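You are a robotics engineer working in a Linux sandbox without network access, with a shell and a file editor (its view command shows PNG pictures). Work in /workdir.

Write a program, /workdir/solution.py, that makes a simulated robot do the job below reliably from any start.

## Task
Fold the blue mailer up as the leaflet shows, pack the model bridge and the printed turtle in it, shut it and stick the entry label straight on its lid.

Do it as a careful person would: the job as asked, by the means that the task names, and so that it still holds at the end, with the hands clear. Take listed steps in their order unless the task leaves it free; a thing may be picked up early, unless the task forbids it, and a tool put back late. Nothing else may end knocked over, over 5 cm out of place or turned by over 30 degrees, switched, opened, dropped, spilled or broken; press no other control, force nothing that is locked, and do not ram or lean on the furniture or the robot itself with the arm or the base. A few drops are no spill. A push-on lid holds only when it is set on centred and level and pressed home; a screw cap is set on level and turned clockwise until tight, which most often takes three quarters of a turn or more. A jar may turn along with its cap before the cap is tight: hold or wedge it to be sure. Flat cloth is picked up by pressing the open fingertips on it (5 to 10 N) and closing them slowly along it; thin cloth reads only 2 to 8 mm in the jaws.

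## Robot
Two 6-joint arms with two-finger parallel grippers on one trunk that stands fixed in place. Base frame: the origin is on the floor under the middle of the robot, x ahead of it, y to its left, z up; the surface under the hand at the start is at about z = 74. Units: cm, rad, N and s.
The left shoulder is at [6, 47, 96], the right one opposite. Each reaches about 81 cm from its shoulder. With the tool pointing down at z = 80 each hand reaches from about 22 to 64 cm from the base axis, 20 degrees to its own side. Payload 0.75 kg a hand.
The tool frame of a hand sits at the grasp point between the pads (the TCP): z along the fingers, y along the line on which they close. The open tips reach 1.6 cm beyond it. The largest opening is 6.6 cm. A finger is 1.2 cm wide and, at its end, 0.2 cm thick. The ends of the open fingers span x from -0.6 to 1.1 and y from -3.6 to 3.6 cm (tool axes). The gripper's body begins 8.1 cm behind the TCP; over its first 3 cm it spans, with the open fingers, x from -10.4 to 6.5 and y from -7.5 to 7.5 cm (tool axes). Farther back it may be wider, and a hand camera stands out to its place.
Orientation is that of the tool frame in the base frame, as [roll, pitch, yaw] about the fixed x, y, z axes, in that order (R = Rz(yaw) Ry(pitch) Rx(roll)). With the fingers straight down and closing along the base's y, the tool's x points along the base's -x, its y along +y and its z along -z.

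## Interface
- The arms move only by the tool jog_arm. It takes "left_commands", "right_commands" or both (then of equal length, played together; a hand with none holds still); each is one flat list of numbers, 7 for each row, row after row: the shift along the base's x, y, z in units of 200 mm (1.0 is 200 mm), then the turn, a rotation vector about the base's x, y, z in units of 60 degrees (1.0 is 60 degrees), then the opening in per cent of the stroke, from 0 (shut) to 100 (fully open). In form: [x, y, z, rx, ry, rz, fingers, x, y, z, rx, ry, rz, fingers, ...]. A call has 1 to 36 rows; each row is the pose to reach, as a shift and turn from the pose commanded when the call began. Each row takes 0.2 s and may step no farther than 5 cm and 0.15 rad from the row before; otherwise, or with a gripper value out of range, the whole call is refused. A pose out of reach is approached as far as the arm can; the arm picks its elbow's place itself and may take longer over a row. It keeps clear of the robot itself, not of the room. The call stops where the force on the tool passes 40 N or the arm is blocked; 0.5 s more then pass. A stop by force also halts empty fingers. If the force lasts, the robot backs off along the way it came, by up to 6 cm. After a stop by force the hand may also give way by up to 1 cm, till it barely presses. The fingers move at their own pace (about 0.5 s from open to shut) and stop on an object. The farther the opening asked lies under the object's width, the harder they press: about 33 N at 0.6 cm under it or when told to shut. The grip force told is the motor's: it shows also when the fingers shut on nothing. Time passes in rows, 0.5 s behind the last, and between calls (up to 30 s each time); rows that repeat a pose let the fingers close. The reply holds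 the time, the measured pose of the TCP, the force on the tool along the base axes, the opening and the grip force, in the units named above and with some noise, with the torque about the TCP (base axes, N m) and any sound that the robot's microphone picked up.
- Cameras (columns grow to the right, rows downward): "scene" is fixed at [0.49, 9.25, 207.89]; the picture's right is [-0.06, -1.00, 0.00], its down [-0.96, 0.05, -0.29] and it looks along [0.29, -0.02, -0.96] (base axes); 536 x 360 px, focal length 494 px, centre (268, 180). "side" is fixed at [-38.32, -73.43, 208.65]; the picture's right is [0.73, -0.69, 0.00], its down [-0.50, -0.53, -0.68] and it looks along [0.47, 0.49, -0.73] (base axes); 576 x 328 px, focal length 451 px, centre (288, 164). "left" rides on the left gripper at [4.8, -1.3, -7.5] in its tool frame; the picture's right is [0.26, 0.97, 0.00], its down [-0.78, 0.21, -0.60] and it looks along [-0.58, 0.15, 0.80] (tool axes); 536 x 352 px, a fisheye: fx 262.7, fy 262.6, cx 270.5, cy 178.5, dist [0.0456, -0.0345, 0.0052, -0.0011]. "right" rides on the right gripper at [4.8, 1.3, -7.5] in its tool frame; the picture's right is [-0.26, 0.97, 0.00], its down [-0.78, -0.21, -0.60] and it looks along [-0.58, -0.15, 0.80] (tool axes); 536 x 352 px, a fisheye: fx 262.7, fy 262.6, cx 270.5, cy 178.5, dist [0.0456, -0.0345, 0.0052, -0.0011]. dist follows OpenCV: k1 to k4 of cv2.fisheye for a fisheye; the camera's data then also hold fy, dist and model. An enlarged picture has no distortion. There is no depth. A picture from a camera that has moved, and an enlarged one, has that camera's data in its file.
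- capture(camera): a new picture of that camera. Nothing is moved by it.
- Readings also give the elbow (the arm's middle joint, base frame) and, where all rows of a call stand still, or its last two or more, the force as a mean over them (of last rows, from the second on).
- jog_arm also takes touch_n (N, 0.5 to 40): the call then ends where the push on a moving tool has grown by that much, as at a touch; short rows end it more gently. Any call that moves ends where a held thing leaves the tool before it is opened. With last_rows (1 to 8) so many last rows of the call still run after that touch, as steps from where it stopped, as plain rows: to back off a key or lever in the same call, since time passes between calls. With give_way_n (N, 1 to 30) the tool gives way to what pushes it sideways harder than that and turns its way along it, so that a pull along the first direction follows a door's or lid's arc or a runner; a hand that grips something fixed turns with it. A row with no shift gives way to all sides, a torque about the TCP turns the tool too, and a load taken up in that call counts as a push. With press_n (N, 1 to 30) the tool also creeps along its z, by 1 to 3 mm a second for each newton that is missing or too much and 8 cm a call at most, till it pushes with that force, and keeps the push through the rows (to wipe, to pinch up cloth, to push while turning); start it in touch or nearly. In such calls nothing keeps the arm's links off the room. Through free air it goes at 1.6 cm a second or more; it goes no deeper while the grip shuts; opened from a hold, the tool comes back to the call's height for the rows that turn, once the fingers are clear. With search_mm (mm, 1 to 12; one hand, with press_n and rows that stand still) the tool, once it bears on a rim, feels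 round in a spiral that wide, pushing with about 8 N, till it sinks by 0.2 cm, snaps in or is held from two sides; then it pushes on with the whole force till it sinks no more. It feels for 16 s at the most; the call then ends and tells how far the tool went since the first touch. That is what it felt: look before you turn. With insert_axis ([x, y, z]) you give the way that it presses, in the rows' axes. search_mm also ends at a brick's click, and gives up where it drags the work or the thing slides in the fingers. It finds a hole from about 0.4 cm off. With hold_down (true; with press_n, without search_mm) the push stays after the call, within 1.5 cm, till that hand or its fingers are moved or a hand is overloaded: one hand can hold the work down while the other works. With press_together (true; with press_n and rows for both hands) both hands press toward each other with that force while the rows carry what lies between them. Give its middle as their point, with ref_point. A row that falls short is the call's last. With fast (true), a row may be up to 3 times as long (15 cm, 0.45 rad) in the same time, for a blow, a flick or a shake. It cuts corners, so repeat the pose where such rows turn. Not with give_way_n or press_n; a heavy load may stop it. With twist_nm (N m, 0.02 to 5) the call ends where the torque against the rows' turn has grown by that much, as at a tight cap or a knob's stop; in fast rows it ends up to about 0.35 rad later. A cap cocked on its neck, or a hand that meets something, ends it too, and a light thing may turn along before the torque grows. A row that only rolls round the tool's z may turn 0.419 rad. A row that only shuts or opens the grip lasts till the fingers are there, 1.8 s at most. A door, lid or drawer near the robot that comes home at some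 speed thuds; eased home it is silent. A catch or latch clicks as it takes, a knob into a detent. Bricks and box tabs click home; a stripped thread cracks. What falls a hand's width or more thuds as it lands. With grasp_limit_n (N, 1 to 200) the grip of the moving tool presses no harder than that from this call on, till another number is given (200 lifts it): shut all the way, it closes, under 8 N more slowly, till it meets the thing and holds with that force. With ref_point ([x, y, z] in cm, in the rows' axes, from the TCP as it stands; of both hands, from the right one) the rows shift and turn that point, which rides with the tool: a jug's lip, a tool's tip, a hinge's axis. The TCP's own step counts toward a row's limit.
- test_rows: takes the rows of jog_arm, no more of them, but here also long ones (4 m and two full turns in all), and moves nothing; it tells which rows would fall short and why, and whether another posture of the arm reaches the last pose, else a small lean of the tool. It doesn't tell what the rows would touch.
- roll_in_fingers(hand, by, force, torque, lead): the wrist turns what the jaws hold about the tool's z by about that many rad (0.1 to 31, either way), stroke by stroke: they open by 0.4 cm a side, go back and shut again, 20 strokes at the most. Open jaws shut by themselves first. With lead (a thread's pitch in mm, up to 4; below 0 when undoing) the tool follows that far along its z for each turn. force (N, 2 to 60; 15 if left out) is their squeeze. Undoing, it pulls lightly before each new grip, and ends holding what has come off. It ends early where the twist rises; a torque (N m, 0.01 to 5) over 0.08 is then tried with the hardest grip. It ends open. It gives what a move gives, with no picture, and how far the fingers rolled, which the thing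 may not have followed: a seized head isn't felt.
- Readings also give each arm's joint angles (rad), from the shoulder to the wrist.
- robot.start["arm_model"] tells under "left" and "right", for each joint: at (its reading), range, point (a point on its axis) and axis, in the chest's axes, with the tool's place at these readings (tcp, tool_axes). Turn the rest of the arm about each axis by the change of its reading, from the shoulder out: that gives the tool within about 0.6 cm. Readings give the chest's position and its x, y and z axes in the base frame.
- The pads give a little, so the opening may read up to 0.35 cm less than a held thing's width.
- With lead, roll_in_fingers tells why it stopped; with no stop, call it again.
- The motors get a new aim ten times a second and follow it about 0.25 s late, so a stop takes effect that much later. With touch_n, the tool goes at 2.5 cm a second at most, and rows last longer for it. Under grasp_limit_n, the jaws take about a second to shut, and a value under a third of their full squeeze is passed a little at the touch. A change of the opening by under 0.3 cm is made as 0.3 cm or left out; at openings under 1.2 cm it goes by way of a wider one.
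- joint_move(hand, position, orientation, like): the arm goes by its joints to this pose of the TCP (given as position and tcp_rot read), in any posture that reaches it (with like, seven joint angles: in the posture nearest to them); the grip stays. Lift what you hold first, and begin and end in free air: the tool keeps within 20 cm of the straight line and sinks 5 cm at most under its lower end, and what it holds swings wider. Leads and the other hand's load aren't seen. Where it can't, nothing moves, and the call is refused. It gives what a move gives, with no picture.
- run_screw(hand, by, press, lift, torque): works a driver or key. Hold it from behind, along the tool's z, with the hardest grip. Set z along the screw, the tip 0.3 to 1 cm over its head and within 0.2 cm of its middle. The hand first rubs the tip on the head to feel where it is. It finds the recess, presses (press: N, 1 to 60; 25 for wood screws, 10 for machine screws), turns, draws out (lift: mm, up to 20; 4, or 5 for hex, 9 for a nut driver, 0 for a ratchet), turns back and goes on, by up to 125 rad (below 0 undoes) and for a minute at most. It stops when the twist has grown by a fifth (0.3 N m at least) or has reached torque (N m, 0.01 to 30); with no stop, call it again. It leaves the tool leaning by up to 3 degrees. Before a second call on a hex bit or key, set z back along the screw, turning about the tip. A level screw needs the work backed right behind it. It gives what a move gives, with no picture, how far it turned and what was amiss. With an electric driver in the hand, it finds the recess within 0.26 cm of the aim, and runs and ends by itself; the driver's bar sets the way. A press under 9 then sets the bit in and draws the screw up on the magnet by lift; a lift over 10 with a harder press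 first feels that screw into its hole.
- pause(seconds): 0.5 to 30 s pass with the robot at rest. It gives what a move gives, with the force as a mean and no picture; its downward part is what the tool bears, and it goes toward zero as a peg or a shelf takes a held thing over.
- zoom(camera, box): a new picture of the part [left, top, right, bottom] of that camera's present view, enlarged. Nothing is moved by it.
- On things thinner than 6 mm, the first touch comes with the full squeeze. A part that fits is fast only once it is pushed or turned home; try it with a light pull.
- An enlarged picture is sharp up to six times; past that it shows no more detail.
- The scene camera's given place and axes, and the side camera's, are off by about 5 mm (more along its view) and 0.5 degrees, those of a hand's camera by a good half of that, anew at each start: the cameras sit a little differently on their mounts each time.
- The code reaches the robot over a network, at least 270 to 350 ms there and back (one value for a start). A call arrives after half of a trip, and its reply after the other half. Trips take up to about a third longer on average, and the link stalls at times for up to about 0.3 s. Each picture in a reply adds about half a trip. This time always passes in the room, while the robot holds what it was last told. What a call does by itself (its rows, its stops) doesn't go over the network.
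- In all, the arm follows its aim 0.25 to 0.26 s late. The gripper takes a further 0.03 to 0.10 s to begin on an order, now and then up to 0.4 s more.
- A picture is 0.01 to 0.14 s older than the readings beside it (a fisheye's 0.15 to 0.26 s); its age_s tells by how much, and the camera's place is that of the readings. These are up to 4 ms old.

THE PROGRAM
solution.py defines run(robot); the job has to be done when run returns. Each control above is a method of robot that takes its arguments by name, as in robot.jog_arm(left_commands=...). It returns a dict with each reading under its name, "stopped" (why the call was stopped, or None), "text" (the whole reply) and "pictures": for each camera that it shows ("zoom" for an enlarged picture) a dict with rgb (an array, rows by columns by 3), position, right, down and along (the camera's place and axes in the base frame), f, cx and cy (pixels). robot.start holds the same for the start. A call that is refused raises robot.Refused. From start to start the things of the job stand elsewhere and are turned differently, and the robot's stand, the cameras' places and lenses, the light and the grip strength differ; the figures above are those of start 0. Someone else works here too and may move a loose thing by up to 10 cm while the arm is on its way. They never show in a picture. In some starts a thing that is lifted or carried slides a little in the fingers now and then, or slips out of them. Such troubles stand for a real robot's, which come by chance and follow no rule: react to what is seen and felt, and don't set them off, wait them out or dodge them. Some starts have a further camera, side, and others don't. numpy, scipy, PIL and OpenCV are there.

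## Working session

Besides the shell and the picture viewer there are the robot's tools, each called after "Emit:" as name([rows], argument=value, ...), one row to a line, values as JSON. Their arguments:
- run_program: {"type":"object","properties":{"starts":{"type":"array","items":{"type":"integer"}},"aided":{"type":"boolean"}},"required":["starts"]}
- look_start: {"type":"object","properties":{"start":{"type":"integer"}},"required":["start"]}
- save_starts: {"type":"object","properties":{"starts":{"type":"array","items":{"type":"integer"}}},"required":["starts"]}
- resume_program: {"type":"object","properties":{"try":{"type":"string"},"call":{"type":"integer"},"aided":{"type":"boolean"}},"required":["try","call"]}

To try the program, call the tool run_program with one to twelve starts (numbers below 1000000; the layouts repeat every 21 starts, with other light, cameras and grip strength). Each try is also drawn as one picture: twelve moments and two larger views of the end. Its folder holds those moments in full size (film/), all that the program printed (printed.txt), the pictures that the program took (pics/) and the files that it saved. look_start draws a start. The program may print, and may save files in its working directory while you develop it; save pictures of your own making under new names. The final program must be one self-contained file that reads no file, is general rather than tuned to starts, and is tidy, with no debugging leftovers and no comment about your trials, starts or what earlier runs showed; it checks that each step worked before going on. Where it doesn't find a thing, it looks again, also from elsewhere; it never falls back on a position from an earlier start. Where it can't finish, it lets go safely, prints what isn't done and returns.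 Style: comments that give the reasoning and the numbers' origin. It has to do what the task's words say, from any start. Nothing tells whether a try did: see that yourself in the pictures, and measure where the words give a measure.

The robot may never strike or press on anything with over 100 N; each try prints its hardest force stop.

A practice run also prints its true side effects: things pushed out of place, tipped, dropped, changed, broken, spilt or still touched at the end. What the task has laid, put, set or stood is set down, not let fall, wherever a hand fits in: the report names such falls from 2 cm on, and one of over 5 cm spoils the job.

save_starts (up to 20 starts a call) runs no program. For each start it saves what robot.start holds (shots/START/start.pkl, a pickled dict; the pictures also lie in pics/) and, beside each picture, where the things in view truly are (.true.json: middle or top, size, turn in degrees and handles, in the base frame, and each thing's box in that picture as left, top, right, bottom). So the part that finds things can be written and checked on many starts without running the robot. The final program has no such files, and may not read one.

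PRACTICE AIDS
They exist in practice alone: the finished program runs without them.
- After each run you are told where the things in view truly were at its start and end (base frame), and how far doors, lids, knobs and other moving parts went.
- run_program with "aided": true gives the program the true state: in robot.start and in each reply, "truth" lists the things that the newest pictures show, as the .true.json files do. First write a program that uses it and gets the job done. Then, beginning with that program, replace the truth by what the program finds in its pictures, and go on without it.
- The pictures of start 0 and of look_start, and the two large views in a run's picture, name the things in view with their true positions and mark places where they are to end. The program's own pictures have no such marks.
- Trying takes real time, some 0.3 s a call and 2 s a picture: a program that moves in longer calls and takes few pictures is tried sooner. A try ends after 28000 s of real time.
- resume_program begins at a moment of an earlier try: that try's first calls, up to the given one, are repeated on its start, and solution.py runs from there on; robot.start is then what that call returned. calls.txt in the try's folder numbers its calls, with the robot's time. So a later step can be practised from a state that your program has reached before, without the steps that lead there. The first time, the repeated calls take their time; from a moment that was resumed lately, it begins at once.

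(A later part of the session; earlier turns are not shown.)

```bash
cd /workdir && cat src/15_room.py src/20_mailer.py src/25_things.py
```

```text
# ---------------------------------------------------------------- keeping clear

def block(x, y, z):
    return np.array(list(itertools.product(x, y, z)), float)


class Shape:
    """Convex parts, given by their corners."""

    def __init__(self, parts):
        self.parts = parts
        hulls = [ConvexHull(part) for part in parts]
        planes = [np.unique(hull.equations.round(4), axis=0) for hull in hulls]
        self.firsts = np.cumsum([0] + [len(p) for p in planes[:-1]])
        self.planes = np.vstack(planes)
        edges = [hull.points[list(pair)] for hull in hulls
                 for pair in {pair for face in hull.simplices for pair in itertools.combinations(sorted(face), 2)}]
        self.points = np.vstack([np.linspace(a, b, int(np.linalg.norm(a - b) / 1.2) + 2) for a, b in edges])

    def distance(self, points):
        """From the nearest of a set of points, or of each of several sets."""
        heights = points @ self.planes[:, :3].T + self.planes[:, 3]
        return np.maximum.reduceat(heights, self.firsts, axis=-1).min(axis=(-2, -1), initial=99.0)

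    def gap(self, other, frame):
        """The distance to another shape, which `frame` places."""
        theirs = frame(other.points)
        near = np.all((self.points > theirs.min(0) - 3) & (self.points < theirs.max(0) + 3), axis=1)
        return min(self.distance(theirs), other.distance(frame.inv()(self.points[near])))


@functools.lru_cache(maxsize=None)
def hand_shape(hand, gap, laden=False):
    """A hand in its tool frame, from the robot's data sheet and from pictures of it."""
    y = 1.0 * SIDE[hand]
    parts = [block((-2.1, 1.7), (-7.5, 7.5), (-10.3, -7.1)),          # the fingers' rail
             block((3, 6.2), (y - 1.5, y + 1.5), (-10.5, -6.9)),      # the hand camera
             block((-11.1, -3), (-1.9, 1.9), (-13.1, -9.2)),          # the bracket opposite
             block((-3.5, 3.5), (-3.5, 3.5), (-23, -10))]             # the wrist
    if laden:                                                         # room for either toy
        parts, gap = parts + [block((-4.3, 4.8), (-2.1, 2.1), (0, 2.1))], 4
    finger = np.r_[block((-0.35, 0.85), (0, 0.2), [1.6]), block((-2.7, 2.7), (0, 2.6), (-4.5, -7.5))]
    return Shape(parts + [(finger + (0, gap / 2, 0)) * (1, side, 1) for side in (1, -1)])


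# The slab on which the arms stand, as test_rows traces it; flat card passes under it.
PLATFORM = block((0, 17.7), (-70, 70), (77, 83.3))
PLATFORM_SHAPE = Shape([PLATFORM])


def clearance(arm, q, gap, room):
    """How far a hand and its forearm are from a shape in the base frame."""
    elbow, wrist, _ = arm.links(q + arm.offsets)
    return min(room.gap(hand_shape(arm.hand, round(gap), arm.laden), arm.forward(q + arm.offsets)),
               room.distance(np.linspace(elbow, wrist, 8)) - 3.5)


def off_platform(hand, command, gap):
    """How far a command is from the platform: the robot refuses by that, not by where the hand is."""
    return 9.0 if command.p[0] > 42 else PLATFORM_SHAPE.distance(command(hand_shape(hand, round(gap)).points))


def leeway(arm, pose):
    """The same for a pose, if the hand comes to it along its push, or else from above."""
    if pose.p[0] > 42:
        return 9.0
    q = arm.ease(pose.tool)[0]
    return off_platform(arm.hand, arm.command_for(q, np.sign(arm.give(q, pose.force - UP)), pose.force), pose.gap)


class Traffic:
    """Finds free ways for the hands among the things in the room."""

    def __init__(self, rig, shapes):
        self.rig, self.shapes = rig, shapes
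        self.start = {hand: (rig[hand].goal, rig[hand].gap) for hand in HANDS}

    def between_hands(self, places):
        tools = [self.rig[h].forward(places[h][0] + self.rig[h].offsets) for h in HANDS]
        left, right = (hand_shape(h, round(places[h][1]), self.rig[h].laden) for h in HANDS)
        return left.gap(right, tools[0].inv() @ tools[1])

    def is_free(self, places, ways, least=-np.inf):
        """Whether the hands can take these ways together: with 1.5 cm to spare, or what their ends have.

        At their ends they may touch the work, unless `least` says what they have to keep to spare.
        """
        tracks = {}
        for hand, poses in ways.items():
            tracks[hand] = track = [places[hand]]
            for pose in poses:
                path = self.rig[hand].between(track[-1][0], pose, 2.5, True)
                track += zip(path, np.linspace(track[-1][1], pose.gap, len(path) + 1)[1:])

        def gaps(row):
            now = {**places, **{hand: track[min(row, len(track) - 1)] for hand, track in tracks.items()}}
            return np.array([self.between_hands(now)]
                            + [clearance(self.rig[hand], *now[hand], shape) for hand in tracks for shape in self.shapes]
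                            + [leeway(self.rig[hand], self.rig[hand].pose_at(*now[hand])) for hand in tracks])

        rows = max(map(len, tracks.values()))
        last = gaps(rows)
        needed = np.minimum(1.5, np.minimum(gaps(0), last) - 0.35)
        return last[0] > 0.3 and last.min() > least and all(np.all(gaps(row) > needed) for row in range(1, rows - 1))

    def way(self, places, hand, goal):
        """Poses that take one hand to its goal while the other stands: straight, over the top or round outside."""
        here = self.rig[hand].pose_at(*places[hand])
        ways, beside = [[goal]], np.array([-4, -3 * SIDE[hand], 0])
        for out, height in itertools.product((0, 8, 16), (3, 9, 14, 20, 26)):
            a, b = (p.raised(max(0, TABLE_Z + height - p.p[2])) for p in (here, goal))
            aside = [p.shifted((-0.3 * out, -SIDE[hand] * out, 0)) for p in (a, b) if out]
            ways += [[first, *aside, *last, goal] for last in ([b], [goal.backed(5)], [b.shifted(beside), goal.shifted(beside)])
                     for first in (a, here.backed(5))]
        for way in ways:
            try:
                if self.is_free(places, {hand: way}):
                    return way
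            except OutOfReach:
                continue
        raise Trouble(f"the {hand} hand finds no free way to {np.round(goal.p)}")

    def legs(self, goals, busy):
        """Moves, one after the other, that take the hands to their goals; a hand that is not busy may make way."""
        orders = list(itertools.permutations(goals.items()))
        orders += [((OTHER[order[0][0]], parked(OTHER[order[0][0]])), *order) for order in orders if not busy]
        for order in orders:
            places, legs = dict(self.start), []
            try:
                for hand, goal in order:
                    legs.append({hand: self.way(places, hand, goal)})
                    places[hand] = (self.rig[hand].angles_for(goal), goal.gap)
            except Trouble as trouble:
                reason = trouble
                continue
            together = {hand: way for leg in legs for hand, way in leg.items()}
            return [together] if len(legs) == 2 and self.is_free(self.start, together) else legs
        raise reason


def parked(hand):
    """High up at the hand's own side, where it hides little of the table."""
    return Pose((27, -SIDE[hand] * 50, TABLE_Z + 22), axes(180 + 30 * SIDE[hand]))


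def standing_by(hand):
    return Pose((33, -SIDE[hand] * 32, TABLE_Z + 16), axes(-110 * SIDE[hand], 10), 4)

# ---------------------------------------------------------------- the mailer
# Mailer frame: u to the right, v toward the lid, z up, origin under the middle of the
# floor. All sizes were measured on enlarged pictures of the flat blank.

CARD = 0.28                               # thickness; the creases lie at half of it
HALF_U, HALF_V, WALL = 8.83, 4.65, 5.7    # floor's half sizes, height of the walls
EAR_U, EAR_END = 8.49, 12.7
TOP_U, INNER_U, INNER_END = 14.53, 15.2, 20.7
LID_V, TUCK_V, TUCK_END = 10.35, 19.3, 24.45
WING_U, WING_END = 7.73, 12.5
FLOOR = block((-HALF_U, HALF_U), (-HALF_V, HALF_V), [0])
SHUT_BOX = Shape([np.vstack([FLOOR, FLOOR + (WALL + CARD) * UP])])


def both_halves(half):
    return half + [(-u, v) for u, v in half[::-1]]


def list_panels():
    """Name: parent, direction from the crease to the free end, crease's place, outline."""
    panels = {
        "floor": (None, 0, 0, both_halves([(HALF_U, -HALF_V), (HALF_U, HALF_V)])),
        "front wall": ("floor", -90, HALF_V, both_halves([(EAR_U, -LID_V), (EAR_U, -HALF_V)])),
        "back wall": ("floor", 90, HALF_V, both_halves([(EAR_U, HALF_V), (EAR_U, LID_V)])),
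        "lid": ("back wall", 90, LID_V, both_halves([(WING_U, LID_V), (WING_U, TUCK_V)])),
        "tuck flap": ("lid", 90, TUCK_V, both_halves([(7.25, TUCK_V), (7.25, 22.45), (6.98, 23.45),
                                                     (6.25, 24.18), (5.25, TUCK_END)]))}
    ear = [(EAR_U, 5.0), (EAR_END, 5.0), (EAR_END, 8.55), (10.3, 10.05), (EAR_U, 10.1)]
    for hand, s in SIDE.items():
        for name, parent, crease, outline in (
                ("front ear", "front wall", EAR_U, [(u, -v) for u, v in ear[::-1]]),
                ("back ear", "back wall", EAR_U, ear),
                ("outer wall", "floor", HALF_U, [(HALF_U, -4.75), (TOP_U, -4.75), (TOP_U, 4.75), (HALF_U, 4.75)]),
                ("wall top", hand + " outer wall", TOP_U,
                 [(TOP_U, -4.35), (INNER_U, -4.35), (INNER_U, 4.35), (TOP_U, 4.35)]),
                ("inner wall", hand + " wall top", INNER_U,
                 [(INNER_U, -4.33), (INNER_END, -4.05), (INNER_END, 4.05), (INNER_U, 4.33)]),
                ("lid wing", "lid", WING_U, [(WING_U, 10.6), (8.6, 10.8), (10, 11.6), (11.4, 12.9),
                                             (WING_END, 14.4), (WING_END, 17.0), (WING_U, 18.65)])):
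            panels[f"{hand} {name}"] = (parent, 90 - 90 * s, crease, [(s * u, v) for u, v in outline[::s]])
    return panels


def cut_faces(name):
    """Those narrow faces of a panel that are no creases, as rows of indices into its corners."""
    outline = np.array(PANELS[name][3])
    count = len(outline)
    creases = [np.isclose(outline @ (cosd(direction), sind(direction)), crease)
               for other, (parent, direction, crease, _) in PANELS.items() if parent and name in (other, parent)]
    return np.array([(i, j, j + count, i + count) for i, j in zip(range(count), np.roll(range(count), -1))
                     if not any(on[i] and on[j] for on in creases)], int).reshape(-1, 4)


PANELS = list_panels()
CUT_FACES = {name: cut_faces(name) for name in PANELS}


class Mailer:
    """Where the mailer lies and how far each crease is folded (degrees)."""

    def __init__(self, frame, folds=None):
        self.frame = frame
        self.folds = {**dict.fromkeys(PANELS, 0.0), **(folds or {})}

    def folded(self, folds):
        return Mailer(self.frame, {**self.folds, **folds})

    def panel(self, name):
        """Takes points of the flat blank to where this panel has them, in the mailer frame."""
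        parent, direction, crease, _ = PANELS[name]
        if parent is None:
            return Frame()
        R = rz(direction) @ ry(-self.folds[name]) @ rz(-direction)
        pivot = rz(direction) @ (crease, 0, CARD / 2)
        return self.panel(parent) @ Frame(pivot - R @ pivot, R)

    def corners(self, name, z=CARD / 2):
        """A panel's outline in the base frame."""
        return (self.frame @ self.panel(name))([(u, v, z) for u, v in PANELS[name][3]])

    def slabs(self):
        """Each panel's corners in the base frame: those of its outer face, then those of its inner face."""
        return {name: (self.frame @ self.panel(name))([(u, v, z) for z in (0, CARD) for u, v in PANELS[name][3]])
                for name in PANELS}

    @property
    def showing(self):
        """The panels that are not shut in."""
        return [name for name in PANELS
                if not ("ear" in name and self.folds[name.split()[0] + " wall top"] > 80)
                and not (PANELS[name][0] == "lid" and self.folds["lid"] > 80 and self.folds[name] > 80)]

    def shape(self):
        return Shape(list(self.slabs.values()))



# ---------------------------------------------------------------- the toys and the label

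def rectangle(x, y):
    return np.array([(-x, -y), (x, -y), (x, y), (-x, y)])


def oval(x, y, half_x, half_y):
    return np.array([(x + half_x * cosd(a), y + half_y * sind(a)) for a in range(0, 360, 30)])


# A toy's main colour and by how much that leads, the height at which its outline is widest,
# that outline, its width, its bulk, and its place in the box (mailer frame).
Toy = collections.namedtuple("Toy", "name colour purity level outlines width bulk place")
BRIDGE = Toy("bridge", 0, 0.24, 0.9, [rectangle(4.0, 1.3)], 2.6, block((-4, 0, 4), (-1.3, 1.3), (0, 1.8)),
             Frame((-2.7, 0.1, CARD), rz(180)))
TURTLE = Toy("turtle", 1, 0.08, 0.6,
             [oval(0, 0, 2.2, 1.85), oval(2.6, 0, 0.75, 0.5)]
             + [oval(x, y, 0.5, 0.45) for x in (-1.35, 1.35) for y in (-1.7, 1.7)],
             4.2, block((-2.2, 3.3), (-2.1, 2.1), (0, 1.7)), Frame((3.9, 0.1, CARD), rz(-90)))
TOYS = (TURTLE, BRIDGE)

LABEL_HALF = (3.0, 3.5)
LABEL_Z = TABLE_Z + 7.5                   # on top of its feeder
FEEDER = block((-6, 6), (-1.1, 10.7), (-15, 0))       # in the label's frame
```

```bash
cd /workdir && cat src/30_vision.py
```

```text
# ---------------------------------------------------------------- seeing

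def nudged(frame, by):
    """A frame shifted (cm) and turned (rad) in its own axes."""
    return frame @ Frame(by[:3], from_rotvec(by[3:]))


def on_table(x, y, yaw):
    return Frame((x, y, TABLE_Z), rz(yaw))


def fill(image, outline, value):
    cv2.fillConvexPoly(image, np.round(16 * np.clip(outline, -2e4, 2e4)).astype(np.int32), value, shift=4)


def sample(image, pixels):
    return ndimage.map_coordinates(image, pixels.T[::-1], order=1, mode="nearest")


class Camera:
    """The camera that took a picture, without distortion: enlarged pictures have none."""

    def __init__(self, rig, name, picture):
        self.rig, self.name = rig, name
        self.size = np.array(picture["rgb"].shape[1::-1])
        self.lens = np.array([[picture["f"], 0, picture["cx"] - 0.5], [0, picture["f"], picture["cy"] - 0.5], [0, 0, 1]])
        self.given = camera_frame(picture)
        if name in HANDS:
            self.q = rig[name].inverse(self.given @ rig[name].camera.inv())[0]
        self.place()

    def place(self):
        """Work out where the camera truly was, from the present calibration."""
        if self.name in HANDS:
            arm = self.rig[self.name]
            self.tool = arm.forward(self.q + arm.offsets)
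            self.eye = nudged(self.tool @ arm.camera, arm.mount)
        else:
            self.eye = nudged(self.given, self.rig.scene_mount)

    def pixels(self, points):
        seen = (np.asarray(points, float) - self.eye.p) @ self.eye.R
        return seen[..., :2] / np.maximum(seen[..., 2:], 0.5) * self.lens[0, 0] + self.lens[:2, 2]

    def points(self, pixels, z):
        """What these pixels show if it lies at the height z."""
        rays = np.c_[(pixels - self.lens[:2, 2]) / self.lens[0, 0], np.ones(len(pixels))] @ self.eye.R.T
        return self.eye.p + rays * (z - self.eye.p[2]) / np.minimum(rays[:, 2:], -1e-3)

    def grain(self, point):
        """The size of a pixel there."""
        return np.linalg.norm(point - self.eye.p) / self.lens[0, 0]


class View(Camera):
    """A picture, and what its colours tell."""

    def __init__(self, rig, name, picture):
        super().__init__(rig, name, picture)
        self.rgb = cv2.GaussianBlur(picture["rgb"].astype(np.float32), (0, 0), 0.7)
        self.shares = self.rgb / (self.rgb.sum(2, keepdims=True) + 30)
        red, green, blue = np.moveaxis(self.shares, 2, 0)
        # In any light the card reads over 0.2, the table about -0.18 and the black robot about 0.
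        self.blue = blue - red
        self.wood = (self.blue < -0.09) & (np.abs(red - green - 0.1) < 0.055)
        self.level = np.median(self.rgb[self.wood].mean(1)) if self.wood.any() else 130
        self.light = self.rgb.mean(2) / self.level
        # 1 on the card's faces, -1 on its brown cut edges and beside it, 0 where it may be hidden.
        self.card = (np.clip((self.blue - 0.12) / 0.06, 0, 1)
                     - np.clip((0.05 - self.blue) / 0.05, 0, 1) * np.clip((self.light - 0.45) / 0.15, 0, 1))
        self.card[self.shows(BRIDGE) | self.shows(TURTLE)] = 0
        for arm in rig.arms.values():
            forearm = np.vstack([joint + block(*3 * [(-3, 3)]) for joint in arm.links(arm.q + arm.offsets)[:2]])
            parts = [forearm] + [arm.pose.tool(part) for part in hand_shape(arm.hand, round(arm.read_gap)).parts]
            for part in parts[-2:] if arm.hand == name else parts:    # a hand sees only its own fingers
                self.hide(part)

    def hide(self, corners):
        """Take nothing for known about the card behind a convex thing."""
        if self.eye.inv()(corners)[:, 2].max() > 1:
            fill(self.card, cv2.convexHull(np.float32(self.pixels(corners))), 0)

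    def shows(self, toy):
        """The pixels that have a toy's colour."""
        return self.shares[..., toy.colour] - np.delete(self.shares, toy.colour, 2).max(2) > toy.purity

    def render(self, mailer):
        """1 where the card's faces would show: what lies flat is painted first, then the rest from far to near."""
        def order(name):
            return mailer.slabs[name][:, 2].max() > TABLE_Z + 1, -self.grain(mailer.slabs[name].mean(0))

        image = np.zeros(self.card.shape, np.uint8)
        for name in sorted(mailer.showing, key=order):
            corners = np.float32(self.pixels(mailer.slabs[name]))
            fill(image, cv2.convexHull(corners), 1)
            for face in corners[CUT_FACES[name]]:
                if cv2.contourArea(face, oriented=True) < 0:
                    fill(image, face, 0)
        return image

    def card_edges(self):
        """Where card borders on the table, to a fraction of a pixel, and the directions to the table."""
        mask = (self.blue > 0.05).astype(np.uint8)
        rows, columns = np.nonzero(mask > cv2.erode(mask, cv2.getStructuringElement(cv2.MORPH_CROSS, (3, 3))))
        slope = np.column_stack([g[rows, columns] for g in np.gradient(self.blue)[::-1]]) + 1e-9
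        out = -unit(slope)
        pixels = np.c_[columns, rows] + out * ((self.blue[rows, columns] - 0.05) / np.linalg.norm(slope, axis=1))[:, None]
        sure = (sample(self.blue, pixels - 2.5 * out) > 0.15) & (sample(self.blue, pixels + 2.5 * out) < -0.08)
        return pixels[sure], out[sure]


class Chart:
    """A level grid, for looking at the table straight from above."""

    def __init__(self, low, high, scale):
        self.low, self.scale = np.array(low, float), scale
        self.size = tuple(np.round((np.array(high) - low) * scale).astype(int))

    def cells(self, points):
        return (np.asarray(points)[..., :2] - self.low) * self.scale

    def points(self, cells):
        return np.asarray(cells) / self.scale + self.low

    def drawn(self, outlines, margin=0.0):
        """A mask of the hulls of some sets of points, and of a margin round them."""
        image = np.zeros(self.size[::-1], np.uint8)
        for outline in outlines:
            fill(image, cv2.convexHull(np.float32(self.cells(outline))), 1)
        return cv2.dilate(image, cv2.getStructuringElement(cv2.MORPH_ELLIPSE, (2 * round(margin * self.scale) + 1,) * 2))

    def seen(self, view, image, z):
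        """One of a view's images, as if all that it shows lay at the height z."""
        rays = np.column_stack([U / self.scale, V / self.scale, np.r_[self.low, z] - view.eye.p])
        return cv2.warpPerspective(image, view.lens @ view.eye.R.T @ rays, self.size,
                                   flags=cv2.INTER_LINEAR | cv2.WARP_INVERSE_MAP)


BENCH = Chart((0, -75), (100, 75), 3)                 # all that the arms reach


def best_match(chart, image, outlines, margin, yaws=range(-180, 180, 3)):
    """Where a shape lies best in an image that is 1 inside it and -1 round it, and how well (up to 1)."""
    reach = np.ceil(max(np.linalg.norm(outline, axis=1).max() for outline in outlines) + margin)
    patch, best = Chart((-reach, -reach), (reach, reach), chart.scale), []
    image = np.pad(np.float32(image), patch.size[0] // 2)
    for yaw in yaws:
        turned = [np.asarray(outline) @ rz(yaw)[:2, :2].T for outline in outlines]
        pattern = 2 * np.float32(patch.drawn(turned)) - patch.drawn(turned, margin)
        _, match, _, cell = cv2.minMaxLoc(cv2.matchTemplate(image, pattern, cv2.TM_CCORR))
        best.append((match / np.abs(pattern).sum(), *chart.points(cell), yaw))
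    match, *place = max(best)
    return on_table(*place), match


def largest_patch(mask):
    patches, count = ndimage.label(mask)
    return patches == 1 + np.argmax(np.bincount(patches.ravel(), minlength=2)[1:])


def find_table(view):
    """The outline of as much of the table as the view shows; what lies on it may cut it into patches."""
    wood = BENCH.seen(view, np.float32(view.wood), TABLE_Z) > 0.5
    patches = ndimage.label(ndimage.binary_opening(wood, iterations=2))[0]
    sizes = np.bincount(patches[patches > 0], minlength=1)
    cells = np.argwhere(sizes[patches] > 0.15 * sizes.max())[:, ::-1]
    return BENCH.points(cells[ConvexHull(cells).vertices]) if len(cells) > 9000 else None


def find_mailer(view, mailer, turns):
    """Search the whole table for the mailer's outline, turned by one of `turns` from where it was."""
    outlines = [(view.points(view.pixels(slab), TABLE_Z) - mailer.frame.p)[:, :2] for slab in mailer.slabs.values()]
    place, match = best_match(BENCH, BENCH.seen(view, view.card, TABLE_Z), outlines, 1.4, turns)
    return Mailer(place @ Frame(R=mailer.frame.R), mailer.folds) if match > 0.55 else None


def find_leaflet(view, table):
    """The corners of the leaflet's stand: it is 42 cm wide and 27 high, and leans back by 14."""
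    paper = np.float32(view.light > 0.6) - 2 * view.wood - (view.card > 0)
    foot = [(0, -21), (9, -21), (9, 21), (0, 21)]
    place, match = best_match(BENCH, BENCH.seen(view, paper, TABLE_Z) * BENCH.drawn([table]), [foot], 3, range(-45, 46))
    corners = np.r_[block((-0.3, 14), (-21.5, 21.5), (-9, 0)), block([13.7], (-21.5, 21.5), [27.5])]
    return place(corners) if match > 0.3 else None


def label_paper(chart, view, z):
    """What is white at the height z, with the print on it filled in."""
    white = np.float32((view.light > 0.8) & ~view.wood & (view.blue <= 0.12))
    return cv2.morphologyEx(chart.seen(view, white, z), cv2.MORPH_CLOSE, np.ones((chart.scale,) * 2))


def label_in(view, frame):
    """How the label lies in a frame in whose plane it is expected; the fingers may hide some of it."""
    chart, view = Chart((-7, -7), (7, 7), 13), copy.copy(view)
    view.eye = frame.inv() @ view.eye
    ground = chart.seen(view, np.float32(view.wood | (view.blue > 0.12)), 0)
    place, match = best_match(chart, label_paper(chart, view, 0) - ground, [rectangle(*LABEL_HALF)], 0.8, range(-40, 41))
    return Frame(place.p - TABLE_Z * UP, place.R) if match > 0.4 else None


def find_label(view):
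    """The white label on the dark feeder, with its y axis pointing into that: roughly, then finely."""
    chart = BENCH
    for _ in range(2):
        white = label_paper(chart, view, LABEL_Z)
        dark = chart.seen(view, np.float32(view.light < 0.65), LABEL_Z) * (1 - white)
        image = white - dark - 0.5 * chart.seen(view, np.float32(view.wood), LABEL_Z)
        place, match = best_match(chart, image, [rectangle(*LABEL_HALF)], 1.4, np.arange(0, 180, 9 / chart.scale))
        ahead, behind = (sample(dark, chart.cells(place(block((-4, 0, 4), (5 * s, 7 * s), [0])))).mean() for s in (1, -1))
        chart = Chart(place.p[:2] - 9, place.p[:2] + 9, 13)
    return place @ Frame((LABEL_Z - TABLE_Z) * UP, rz(180 * (behind > ahead))) if match > 0.65 else None


def toy_patch(view, toy):
    """The middle of the largest patch of a toy's colour, and its area (cm2)."""
    cells = np.argwhere(largest_patch(BENCH.seen(view, np.float32(view.shows(toy)), TABLE_Z + toy.level) > 0.5))
    return BENCH.points(cells.sum(0)[::-1] / max(len(cells), 1)), len(cells) / BENCH.scale ** 2


def find_toy(view, toy):
    """A toy by its colour and outline, with its x axis along it."""
    middle = toy_patch(view, toy)[0]
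    chart = Chart(middle - 7, middle + 7, 12)
    mask = chart.seen(view, np.float32(view.shows(toy)), TABLE_Z + toy.level)
    place, match = best_match(chart, 2 * mask - 1, toy.outlines, 0.7)
    return place if match > 0.65 else None


FINGER_CORNERS = np.array([(0.7, -3.4, 1.6), (0.7, 3.4, 1.6)])      # of the open fingers' ends, tool frame


def finger_corners(views):
    """Where a hand's camera shows them: the farthest points of what is grey and dark in all its views."""
    camera = copy.copy(views[0])
    camera.eye = camera.rig[camera.name].camera
    beside = np.sort([np.maximum(np.ptp(view.rgb, axis=2) / view.level, view.light - 0.45) for view in views], axis=0)[-2]
    found = []
    for corner in FINGER_CORNERS:
        expected, root = camera.pixels([corner, corner * (0, 1.25, 1)])
        pixels = expected + block(*2 * [np.arange(-20, 20, 0.25)], [0])[:, :2]
        values = sample(beside, pixels).reshape(160, 160)
        finger = pixels[largest_patch(values < np.percentile(values, 65) / 2).ravel()]
        found.append(finger[np.argsort(finger @ (root - expected))[:30]].mean(0))
    return np.array(found)


def calibrate(rig, views, blank):
    """Fit the joints' offsets and the cameras' mounts so that all views agree on the flat blank's outline.

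    Returns where the blank truly lies, and how far its edges remain off (pixels).
    """
    chart, flat = Chart((-30, -20), (30, 35), 40), Mailer(Frame())
    mask = chart.drawn(flat.slabs.values())
    beyond = (cv2.distanceTransform(1 - mask, cv2.DIST_L2, 0) - cv2.distanceTransform(mask, cv2.DIST_L2, 0)) / chart.scale
    edges = [view.card_edges() for view in views]
    corners = [(own[0], finger_corners(own)) for own in ([view for view in views if view.name == hand] for hand in HANDS)]
    # How large each unknown may be (cm and rad), after the robot's data sheet. The last is the blur's
    # share in the outline (pixels).
    sizes = np.r_[2 * ([0.02, 0.02, 0.02, 0.04, 0.04, 0.04] + [0.3] * 3 + [0.005] * 3),
                  0.5, 0.5, 1.0, [0.009] * 3, 5, 5, 0.1, 0.5]

    def adopt(x):
        x = x * sizes
        for hand, part in zip(HANDS, x[:24].reshape(2, 2, 6)):
            rig[hand].offsets, rig[hand].mount = part
        rig.scene_mount = x[24:30]
        for view in views:
            view.place()
        return blank @ Frame((x[30], x[31], 0), rz(np.degrees(x[32]))), x[33]

    def distances(view, pixels, frame):
        return sample(beyond, chart.cells(frame.inv()(view.points(pixels, TABLE_Z + CARD))))

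    def misses(x):
        frame, blur = adopt(x)
        return np.concatenate([distances(view, pixels, frame) / grain - blur for view, pixels, grain in chosen])

    def cost(x, gate):
        """Stray pixels count little; so does each of the others, for those of a view share their errors."""
        outline = 0.3 * np.arctan(misses(x) / (3 * gate))
        fingers = [view.pixels(view.tool(FINGER_CORNERS)) - pixels for view, pixels in corners]
        return np.r_[outline, np.ravel(fingers), x]

    x = np.zeros(len(sizes))
    for gate in (5, 2.5, 1.2, 0.5, 0.25):
        frame, chosen = adopt(x)[0], []
        for view, (pixels, out) in zip(views, edges):
            here = distances(view, pixels, frame)
            grain = np.linalg.norm(view.points(pixels + out, TABLE_Z) - view.points(pixels, TABLE_Z), axis=1)
            agrees = distances(view, pixels + out, frame) - here > 0.6 * grain
            keep = np.flatnonzero(agrees & (np.abs(here) < gate) & (grain < 0.5))
            keep = keep[::len(keep) // 300 + 1]
            chosen.append((view, pixels[keep], grain[keep]))
        x = least_squares(cost, x, lambda x, gate: approx_fprime(x, cost, 0.01, gate), max_nfev=12, args=(gate,)).x
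    return adopt(x)[0], np.median(np.abs(misses(x)))


def fit_mailer(views, mailer, loose, doubts):
    """Bring the model to the pictures: its place, and the creases that are `loose`.

    `doubts` gives a range of angles for each crease that may be anywhere in it. Differences are
    blurred, less and less, so that edges attract each other from afar and still settle finely.
    """
    def model(x):
        return Mailer(on_table(*x[:3]), {**mailer.folds, **dict(zip(loose, x[3:]))})

    def differences(x, blur):
        guess, parts = model(x), []
        for view, (known, blue) in zip(views, evidence):
            shrink = min(1, view.grain(mailer.frame.p) / blur)
            coarse = cv2.resize(view.render(guess) * known - blue, None, fx=shrink, fy=shrink, interpolation=cv2.INTER_AREA)
            parts.append(cv2.GaussianBlur(coarse, (0, 0), 1).ravel())
        return np.concatenate(parts)

    def scan():
        for name, (low, high) in doubts.items():
            i = 3 + loose.index(name)
            tries = [np.r_[x[:i], angle, x[i + 1:]] for angle in (x[i], *range(low, high + 1, 5))]
            costs = [np.sum(differences(t, 0.25) ** 2) + 0.01 * abs(t[i] - mailer.folds[name])
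                     + 100 * max(0, TABLE_Z - 0.4 - model(t).slabs[name][:, 2].min()) for t in tries]
            x[i] = expected[i] = tries[np.argmin(costs)][i]

    evidence = [(np.abs(view.card), np.maximum(view.card, 0)) for view in views]
    expected = np.array([*mailer.frame.p[:2], mailer.frame.yaw, *(mailer.folds[name] for name in loose)])
    levers = np.array([1, 1, 4] + [5 if name == "lid" else 9 for name in loose])      # what shifts an edge by 1 cm
    trust = np.array([0.1] * 3 + [0.4] * len(loose))
    x = expected.copy()
    for blur in (1.2, 1.0, 0.6, 0.5, 0.3, 0.2, 0.2):
        if blur in (1.2, 0.5):
            scan()
        slopes = np.array([(differences(x + d, blur) - differences(x - d, blur)) / blur for d in np.diag(levers) * blur / 2])
        pull = slopes @ differences(x, blur) + trust ** 2 * (x - expected) / levers
        x -= levers * np.clip(np.linalg.solve(slopes @ slopes.T + np.diag(trust ** 2), pull), -2 * blur, 2 * blur)
    return model(x)


def agreement(view, mailer):
    """How well a view bears the model out, inside its outline and 1.5 cm round it: up to 1."""
    inside = view.render(mailer)
    pattern = 2.0 * inside - cv2.dilate(inside, np.ones((int(3 / view.grain(mailer.frame.p)),) * 2))
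    return np.sum(pattern * view.card) / (1 + np.sum(np.abs(pattern * view.card)))
```

```bash
cd /workdir && cat src/40_fold.py src/45_label.py
```

```text
# ---------------------------------------------------------------- folding
# A fold is a list of moves in the mailer frame for a working and a holding hand. All
# poses are written for the right hand at the right end, and mirrored for the left hand.
# A crease keeps 0.57 of its fold beyond the first 10 degrees, and 0.65 if it is held
# there for a while. So what has to stand by itself is folded to about 150 degrees.

DWELL = 45                                # rows (9 s) in which a crease takes all the set it will


class Move:
    """Poses for the working hand, the holding hand or both, with options for Rig.move."""

    def __init__(self, work=(), hold=(), **options):
        self.work, self.hold = ([p] if isinstance(p, Pose) else list(p) for p in (work, hold))
        self.options = options

    def within(self, frame):
        """The same move of the right hand and its helper, made in a frame that the mailer's places."""
        return Move([pose.placed(frame) for pose in self.work],
                    [pose.mirrored().placed(frame).mirrored() for pose in self.hold], **self.options)

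    def paths(self, worker):
        return {hand: [pose.of(hand) for pose in poses]
                for hand, poses in ((worker, self.work), (OTHER[worker], self.hold)) if poses}


def outside(folds, panel, u, v):
    """A point of a panel's outer face and the face's normal, with the creases at `folds`."""
    place = Mailer(Frame(), folds).panel(panel)
    return place((u, v, 0)), -place.R[:, 2]


def against(point, normal, R, depth, force):
    """Shut fingers that bear on a face with their flank, `depth` behind their ends."""
    half_sizes = np.array([0.6 + 0.4 * depth, 0.2 + 0.44 * depth])
    middle = point + normal * (half_sizes @ np.abs(normal @ R[:, :2]))
    return Pose(middle + depth * R[:, 2], R, force=-force * normal)


def lift_edge(crease, end, v, hold):
    """Crease a flap that lies flat, so that its edge stays about 2 cm off the table.

    No finger gets under the card. So one pushes the edge toward the crease, three times
    as hard as the crease resists, and takes it up by friction. A fresh crease resists
    most at 13 degrees, and a third less once it has given.
    """
    def edge(angle, out=0.0, push=0.0):
        turn, moment = ry(-angle), np.interp(angle, [0, 16, 26], [0, 22, 12]) * bool(push)
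        return Pose(turn @ U * (end - crease + out) + (crease, v, 0.1), axes(-90, 5, -9), 3.5, U,
                    turn @ (-push, 0, moment / (end - crease)))

    return [Move(edge(0, 0.9).raised(2.2)),
            Move([edge(0, 0.9), edge(0).pushing((-2, 0, -3))], step=0.5),
            Move([edge(0).pushing((-10, 0, -4))] + [edge(a, 0, min(10 + a / 2, 18)) for a in range(4, 43, 4)],
                 hold.pushing(hold.force - 10 * U), step=0.55, rest=DWELL // 3),
            Move([edge(30, -0.2, 8), edge(22), edge(20, 2.3)], hold),
            Move(edge(20, 2.3).shifted((4, 0.5, 0)), step=2)]      # from here its camera sees the flap's slope


def lift_wing():
    hold = Pose((4, 15.7, 0.6), axes(0, 30), 2, force=-25 * UP)
    first, *rest = lift_edge(WING_U, WING_END, 15.7, hold)
    return [Move(first.work, hold.raised(2)), Move(hold=[hold.raised(0), hold], step=0.5), *rest,
            Move(hold=hold.raised(2))]


def raise_back_wall(start=20):
    """Grip the lid by its wing and swing the back wall over, with the lid leaning back.

    The lid has to be bent back to pass the holding hand, and that also keeps it out of the
    way later. First the whole blank is tipped up about the front wall, which creases that.
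    `start` is how far the wing stands off the table.
    """
    def grip(back=0, lid=0, tip=0, wing=None, u=8.9, gap=0.0, push=0.0):
        wing = np.interp(tip + back + lid, [0, 40, 90], [45, 30, 5]) if wing is None else wing
        place = (Frame((0, -HALF_V, 0), rx(tip)) @ Frame((0, HALF_V, 0))
                 @ Mailer(Frame(), {"back wall": back, "lid": lid, "right lid wing": wing}).panel("right lid wing"))
        return Pose(place((u, 15.2 + 0.21 * (u - 8.9), CARD / 2)), place.R @ axes(-90, -12, -90), gap,
                    force=rx(back) @ (0, -3 * bool(push), push))

    def under(wing, u):
        return Pose(grip(wing=wing, u=u).p - 0.15 * UP, grip(wing=48).R, 3.0, U)

    front = Pose((0, -6.4, 0.5), axes(70, 10), 3)
    floor = Pose((0, -2.6, 0.5), axes(0, 0, 12))
    low = max(start - 22, 4)
    tipping = [Move(under(low, 14.2).raised(2.5), front.raised(2)),
               Move([under(low, 14.2), under(low + 2, 11.0), under(max(low, 28), 10.6), under(46, 10.6), under(46, 8.9)],
                    [front, front.pushing(-27 * UP)], step=0.7),
               Move(grip(), step=0.4, rest=3, grasp_limit_n=200),
               Move([grip(tip=a) for a in range(5, 51, 5)], step=1.5),
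               Move([grip(tip=a) for a in range(45, 19, -5)], step=2)]
    swinging = [Move([grip(20, tip=10), grip(25)], [front.shifted((0, -1.5, 4)), floor.raised(4)], swing=True),
                Move(hold=[floor, floor.pushing(-28 * UP)], step=0.7),
                Move([grip(a, push=3) for a in range(40, 81, 10)] + [grip(80, -a, push=12) for a in range(15, 91, 15)]),
                Move([grip(a, lid, push=f) for a, lid, f in ((85, -70, 9), (95, -55, 9), (110, -55, 9), (125, -65, 10),
                                                             (140, -80, 14), (152, -92, 22), (165, -102, 24))], rest=DWELL),
                Move([grip(140, -80), grip(120, -68), grip(106, -60), grip(106, -60, wing=20)]),
                Move(grip(106, -60, wing=20, gap=6)),
                Move(grip(106, -60, wing=20, u=15, gap=6)),
                Move(hold=floor.raised(3))]
    # With its lid lifted the blank needs less room behind, and is drawn away from the robot's platform.
    return tipping + [move.within(Frame(1.5 * V)) for move in swinging]


def raise_front_wall():
    """Get a finger under the creased front wall and push it over as far as its ears let it.

    Both hands work at the holder's end, since it finds no room between the two walls.
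    """
    def push(angle, force=0.0, reach=4.5):
        point, normal = outside({"front wall": angle}, "front wall", -6.7, -HALF_V - reach)
        R = axes(0, np.interp(angle, [20, 90], [25, 36]), np.interp(angle, [40, 90], [22, 14]))
        return Pose(point, R, 2.6, -V, -force * normal)

    hold = Pose((10, 2.2, 0.5), ry(36) @ axes(-50))
    return [Move(push(3, reach=6.5).raised(4), hold.raised(3)),
            Move(push(3, reach=6.5), [hold, hold.pushing(-28 * UP)], step=0.8),
            Move([push(8, reach=4.7)] + [push(a, min(a / 4, 4 + a / 20)) for a in range(20, 141, 10)], step=0.8, rest=DWELL),
            Move([push(a) for a in range(125, 70, -15)] + [push(70).raised(4)]),
            Move(hold=hold.backed(4), step=2)]


FRONT_GRIP = Pose((2.5, -HALF_V, 3.4), axes(0, 42), force=-22 * UP)


def grip_front_wall():
    """The best hold on the box: it also keeps the front wall upright."""
    above = FRONT_GRIP.opened(4).shifted(-0.5 * V)
    return [Move(hold=above.raised(5)),
            Move(hold=[above, FRONT_GRIP.opened(0)], rest=3, grasp_limit_n=200),
            Move(hold=FRONT_GRIP)]


def release_front_wall():
    """The hand stops pressing before it opens, or it would shoot down the wall."""
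    return [Move(hold=FRONT_GRIP.opened(0), rest=1),
            Move(hold=[FRONT_GRIP.opened(4), FRONT_GRIP.opened(4).raised(5)], step=1.5)]


def pinch_over(crease, inward, reach, last, rest):
    """Push a flap round an upright crease until it nearly lies on its panel.

    From 40 degrees on, the other finger stays behind that panel and backs it.
    """
    def push(angle, force=0.0):
        along, normal = cosd(angle) * U + sind(angle) * inward, sind(angle) * U - cosd(angle) * inward
        R = axes(0, np.interp(angle, [0, 120], [34, 28]))
        point = reach * along + CARD / 2 * normal + U * np.clip(2 * sind(angle), 0, 1) + R[:, 2]
        point -= 0.65 * np.clip(3 * cosd(angle), 0, 1) * inward
        return Pose(crease + point, R, (0.65 + point @ inward) * (angle > 40), inward,
                    -force * normal * [1, angle < 90, 1])

    start = push(-20).shifted(0.6 * U)
    return [Move(start.shifted(3.5 * U)),
            Move([start] + [push(a, 4) for a in (*range(0, 121, 20), 135, 148, last)], step=0.8, rest=rest),
            Move([push(a) for a in (140, 115, 90, 70)] + [push(70).shifted((2, 0, 6))], step=1.5)]


def fold_front_ear():
    return pinch_over((EAR_U, -HALF_V, 3.1), V, 3.1, 160, DWELL // 5)


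def fold_back_ear():
    """Push the back ear round. Its wall's fold has bent it back by 40 degrees, under the lid's wing.

    The wall must not be pushed back, or the ear's corner will be in the side wall's way. So the
    hand leans by more than the 24 degrees of the fingers' flanks, and only their ends touch, low down.
    """
    def push(angle, force=0.0):
        point, normal = outside({"back wall": 90, "right back ear": angle}, "right back ear", EAR_U + 3.3, 5.9)
        return against(point, normal, axes(np.interp(angle, [90, 140], [0, -42]), np.interp(angle, [0, 100], [44, 31])), 0.4, force)

    behind = Pose((10.6, 10, 1.2), push(0).R)
    return [Move(behind.shifted(4.5 * U)),
            Move([behind] + [push(a, 4) for a in (*range(0, 121, 20), 135, 155)], step=0.8, rest=DWELL // 2),
            Move([push(a) for a in (140, 115, 90, 70)] + [push(70).shifted((4, 1, 3))], step=1.5)]


def lift_side():
    return lift_edge(TOP_U, INNER_END, -2.6, FRONT_GRIP)


def side_point(outer, roll, u):
    """On the inner wall; its own crease gives way first, the wall top's only round the ears."""
    top = np.interp(roll, [0, 110, 180], [0, 15, 90])
    folds = {"right outer wall": outer, "right wall top": top, "right inner wall": roll - top}
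    return outside(folds, "right inner wall", u, np.interp(roll, [40, 120], [0, 0.7]))


def raise_side():
    """Get a finger under the creased side flap and stand the outer wall up."""
    def push(outer, roll, force=0.0, u=19.1):
        point, normal = side_point(outer, roll, u)
        return Pose(point, axes(-90, 5, -np.interp(outer + roll, [30, 60, 130], [30, 26, 15])), 3.5, U, -force * normal)

    return [Move(push(0, 4, u=22.5).raised(3)),
            Move([push(0, 4, u=22.5), push(0, 4, u=22), push(0, 6, u=19.4), push(0, 12, u=19.2)]),
            Move([push(0, 30, 3)] + [push(a, 38, 3) for a in range(10, 91, 10)]),
            Move([push(a, 30) for a in (75, 60, 45, 35)] + [push(35, 30).raised(6)], step=1.5)]


SIDE_GRIP = Pose((8.5, 1.7, 3.0), axes(-90, -3))


def roll_side(risen=45, rolled=0):
    """Roll the inner wall over the ears with one finger, while the other backs the outer wall.

    Its tab has to be forced over the floor for the last 20 degrees, so the squeeze is made low down.
    `risen` and `rolled` are how far the outer wall and the rest of the flap stand folded.
    """
    def push(outer, roll, force=0.0):
        point, normal = side_point(outer, roll, np.interp(roll, [105, 150], [18.8, 20.4]))
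        back = np.interp(roll, [30, 60, 90, 150], [12, 10.5, 9.6, 9.1]) if outer == 90 else point[0] + 5
        R = axes(-90, 5, -np.interp(outer + roll, [90, 150, 200, 245], [25, 12, 10, 0]))
        return Pose(point + normal * np.interp(outer + roll, [90, 140], [0.4, 0.1]), R, back - point[0], -U,
                    -force * normal * [roll < 90, 0, 1])

    first = np.clip(rolled, 30, 110)
    if rolled < 80:
        start = push(risen - 15, first - 5)
        above, rising = start.raised(7), [start] + [push(a, first, 3) for a in np.linspace(risen, 90, 4)]
    else:                                             # it has sprung open; then only the outer finger can stand it up
        hinge = Frame((HALF_U, 0, CARD / 2))
        rising = [push(90, first).placed(hinge @ Frame(R=ry(a)) @ hinge.inv()) for a in np.linspace(90 - risen, -3, 5)]
        start = rising[0].shifted(1.5 * U)
        above, rising = start.raised(5), [start] + rising
    squeeze = Pose((8.5, 0.7, 0.8), axes(-90, 5))
    return [Move(above),
            Move(rising),
            Move([push(90, a, 5) for a in range(45, 166, 15) if a > first], step=0.5),
            Move([squeeze.opened(1), squeeze], step=0.3, rest=5, grasp_limit_n=200),
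            Move([squeeze.opened(1.6), SIDE_GRIP.opened(1.6), SIDE_GRIP], rest=4, grasp_limit_n=8)]


def right_back_wall():
    """Pull the back wall upright by its far ear: while it leans, the corner of its near ear props the rolled wall."""
    grip = Pose((EAR_U, 1.9, 2.4), axes(-90, 0, -6))
    upright = grip.shifted((0, -0.4, -0.9))
    return [Move(hold=grip.opened(4).raised(5.5)),
            Move(hold=[grip.opened(4), grip], rest=5, grasp_limit_n=10),
            Move(hold=upright.pushing(-4 * UP), step=0.3, rest=3),
            Move(hold=upright.opened(4), rest=2, grasp_limit_n=200),
            Move(hold=[upright.opened(4).raised(6.5), upright.opened(4).shifted((4, -2, 6.5))])]


def lock_side():
    """Press the ridge of the rolled wall while the other hand eases its grip, so that the tab drops into its slot.

    In the grip, the tab stands just beyond the slot; unloaded, it would spring back over it.
    A fingertip's corner would pierce the ridge, so the tips stand out by 1 cm and a finger's edge presses.
    """
    ridge = Pose((-10.3, -1.9, 6.3), rz(-45) @ ry(62) @ axes(-105))
    away = ridge.shifted((9, -3, 4))
    return [Move(hold=away),
            Move(hold=ridge.raised(1), step=2, rest=2, free=True),
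            Move(hold=[ridge.raised(0.3), ridge.pushing(-16 * UP), ridge.pushing(-34 * UP)], rest=2),
            Move(SIDE_GRIP.opened(1.5), rest=3),
            Move(hold=[ridge.pushing(-force * UP) for force in (28, 24, 20, 16, 12, 8, 34)], rest=2),
            Move(SIDE_GRIP, rest=3),
            Move(hold=ridge.raised(1), rest=2),
            Move(hold=away, step=2)]


def release_side():
    return [Move(SIDE_GRIP.opened(4), rest=2, grasp_limit_n=200), Move(SIDE_GRIP.opened(4).shifted((0, -2, 6)))]


def press_ridge():
    """Press home a rolled wall whose tab has only begun to enter its slot, with the edges of both fingers."""
    ridge = against(np.array([8.2, -1, 6.1]), UP, axes(0, 67), 1.2, 32)
    return [Move(ridge.raised(2)), Move([ridge.raised(0.3), ridge], step=0.5, rest=4), Move(ridge.raised(3))]


def fold_wing(lid):
    """Push a wing round from the side, while the lid still leans back and is clear of the holding hand.

    The lid gives by some 20 degrees until the crease yields, and then comes to bear on the other finger.
    """
    crease = Frame((WING_U, HALF_V, WALL + CARD / 2), rx(lid))

    def push(angle, force=0.0):
        turn = rz(-angle)
        point = turn @ (3.7, CARD / 2, 4.2)
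        return Pose(point, axes(0, 70), (0.65 - point[1]) * (angle > 50), -V,
                    turn @ V * -force * [1, angle < 90, 1]).placed(crease)

    return [Move(push(-24).shifted(3.5 * U)),
            Move([push(-24)] + [push(a, 4) for a in (*range(0, 121, 20), 135, 148, 156)], step=0.8, rest=DWELL),
            Move([push(a) for a in (140, 115, 90, 70)] + [push(70).shifted(3 * U)], step=1.5)]


def crease_tuck(lid):
    """Turn the tuck flap over in the grip; pushed, its fresh crease would hold and the lid give way."""
    def grip(tuck, gap=0.0, u=3.5):
        place = Mailer(Frame(), {"back wall": 90, "lid": lid, "tuck flap": tuck}).panel("tuck flap")
        return Pose(place((u, 20.4, CARD / 2)), place.R @ rx(-90) @ axes(180, -68), gap)

    return [Move(grip(0, 5, 9.5)),
            Move([grip(0, 5), grip(0, 1.5), grip(0)], rest=3, grasp_limit_n=200),
            Move([grip(a) for a in range(10, 116, 15)]),
            Move([grip(90), grip(60), grip(55, 3), grip(55, 3).backed(7)])]


RIM_PRESS = Pose((8.35, 0, 6.3), ry(72) @ axes(-90), force=-13 * UP)


def hold_rim():
    """Press the middle of a side wall, just outside the wing's way; held at a corner, the box would turn.

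    11 N hold it against the lid's crease, and from 19 N on a fingertip can pierce the ridge.
    """
    return [Move(hold=RIM_PRESS.raised(1.2)), Move(hold=[RIM_PRESS.raised(0.3), RIM_PRESS], step=0.6)]


def shut_lid(start, u=-0.5, tilt=20):
    """Pinch the tuck flap under the lid, one finger on each, and lead it in behind the front wall.

    The flap only folds under the fingertip while the lid is being pushed shut and resists.
    It passes the wall at 106 degrees or more, but must not be folded much further,
    for its spring is what keeps the lid shut.
    """
    def fetch(lid):
        ridge = outside({"back wall": 90, "lid": lid}, "lid", u, TUCK_V)[0]
        R = rx(np.interp(lid, [-10, 25], [0, -22])) @ axes(0, tilt)
        return Pose(ridge - rx(max(lid, 0)) @ UP * np.interp(lid, [-50, 10], [2.2, 1.4]), R, OPEN, V, -3 * V)

    def pinch(lid, tuck, lean, slack=0.0):
        folds = {"back wall": 90, "lid": lid, "tuck flap": tuck}
        on_flap = outside(folds, "tuck flap", u, TUCK_V + 4.2)[0]
        on_lid, normal = outside(folds, "lid", u, TUCK_V)
        gap = (on_lid - on_flap) @ normal / (rx(lean) @ V @ normal)
        return Pose(on_flap, rx(lean) @ axes(0, tilt), min(gap + slack, OPEN), -V, (0, np.interp(tuck, [60, 98, 120], [0, 4, 2]), -3))

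    def press(v, z, lean=0, gap=4.8, force=0):
        return Pose((u, v, z), rx(lean) @ axes(0, tilt), gap, V, -force * UP)

    return [Move(fetch(start).shifted((8, 2, 5.5))),
            Move([fetch(start).shifted((0, 2, z)) for z in (5.5, 0)] + [fetch(a) for a in np.linspace(start, 30, 9)]),
            Move([pinch(30, 50, -22), pinch(37, 66, -15, 0.7), pinch(43, 82, -5, 0.7), pinch(47, 98, 5, 0.3)], step=0.5),
            Move([pinch(48, 120, 18)], step=0.4),
            Move([pinch(56, 120, 25), pinch(64, 118, 30)], step=0.5),
            Move([press(0.4, 7.9, 11, 4.4, 8), press(0.2, 7.5, 0, 5.5, 8), press(-1.5, 6.3, force=8)], step=0.4),
            Move([press(-1.5, 7.6), press(-3.3, 7.6), press(-3.3, 6.1, force=10)], rest=DWELL // 3),
            Move(hold=[RIM_PRESS.raised(0.3), RIM_PRESS.raised(1).backed(3)]),
            Move(press(-3.3, 13))]


# ---------------------------------------------------------------- the label
# Label frame: x across it, y from its free (barcode) end into the feeder, origin in its middle.

LABEL_ON_LID = Frame((1.8, 0.2, 5.85))


def label_grip(side, pitch, gap=0.0, y=-2.3, z=0.0):
    """Jaws over and under the label's free end, from `side` degrees right of straight on."""
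    return Pose((0, y, z), rx(-pitch) @ rz(side) @ rx(90) @ axes(0), gap)


def take_label(side, pitch):
    """The hand is pitched to keep it off the table and the robot's platform.

    So the lower finger scoops the label's end up, rather than push it toward the feeder.
    """
    grip = label_grip(side, pitch, z=0.6 * sind(pitch) ** 2)
    under = Pose((0, min(-2.5, 1.2 / np.tan(np.radians(pitch)) - 3.8), -1.3), grip.R, 2.7 / cosd(pitch), -UP)
    return [Move(under.backed(4.5).shifted(-sind(pitch) * V)),
            Move([under.shifted(-sind(pitch) * V), under], rest=1),
            Move([Pose(grip.p, grip.R, 1.5, -UP), grip], step=0.3, rest=4, grasp_limit_n=200),
            Move(grip.shifted((0, -6 * cosd(pitch / 2), 2 + 3 * sind(pitch / 2))), step=0.4)]


def lay_label(side, slip=Frame()):
    """Set the far end down and hold it there, so that the near end comes off the finger under it.

    `slip` is how the label lies in the fingers, as against how it should.
    """
    # The lower finger is a wedge of 24 degrees, and has to clear the lid.
    pitch, last = np.interp(abs(side), [0, 20, 45], [26, 28, 38]), np.interp(abs(side), [45, 60], [5, 10])

    def held(slope):
        return label_grip(side, max(slope, pitch), 0, 3.5 - 5.8 * cosd(slope), 5.8 * sind(slope)).placed(slip.inv())

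    def free(back):
        return Pose(held(last).p - back * V, held(last).R, 1.4, -UP)

    press = Pose((0, 2.5, 0.2), axes(-90, -4, -25))
    return [Move(held(30).raised(2), press.shifted((9, 1, 6))),
            Move([held(a) for a in (30, 20, 12, last)], step=0.3, rest=2),
            Move(hold=press.raised(3), swing=True, step=2),
            Move(hold=[press, press.pushing(-10 * UP)], step=0.5),
            Move(free(0), rest=3),
            Move(free(3), step=0.4),
            Move(hold=press.raised(2))]


def rub_label():
    """Press the label down along its length, a fingertip on either half."""
    dabs = [Pose((0, y, 0.2), axes(-90, 0, -10), 3.2) for y in (1.2, -0.2, -1.6, -2.8, 2.8)]
    return [Move(dabs[0].raised(3)),
            Move([pose for dab in dabs for pose in (dab.raised(1), dab, dab.pushing(-9 * UP), dab.pushing(-9 * UP), dab.raised(1))]),
            Move(dabs[-1].raised(4))]
```

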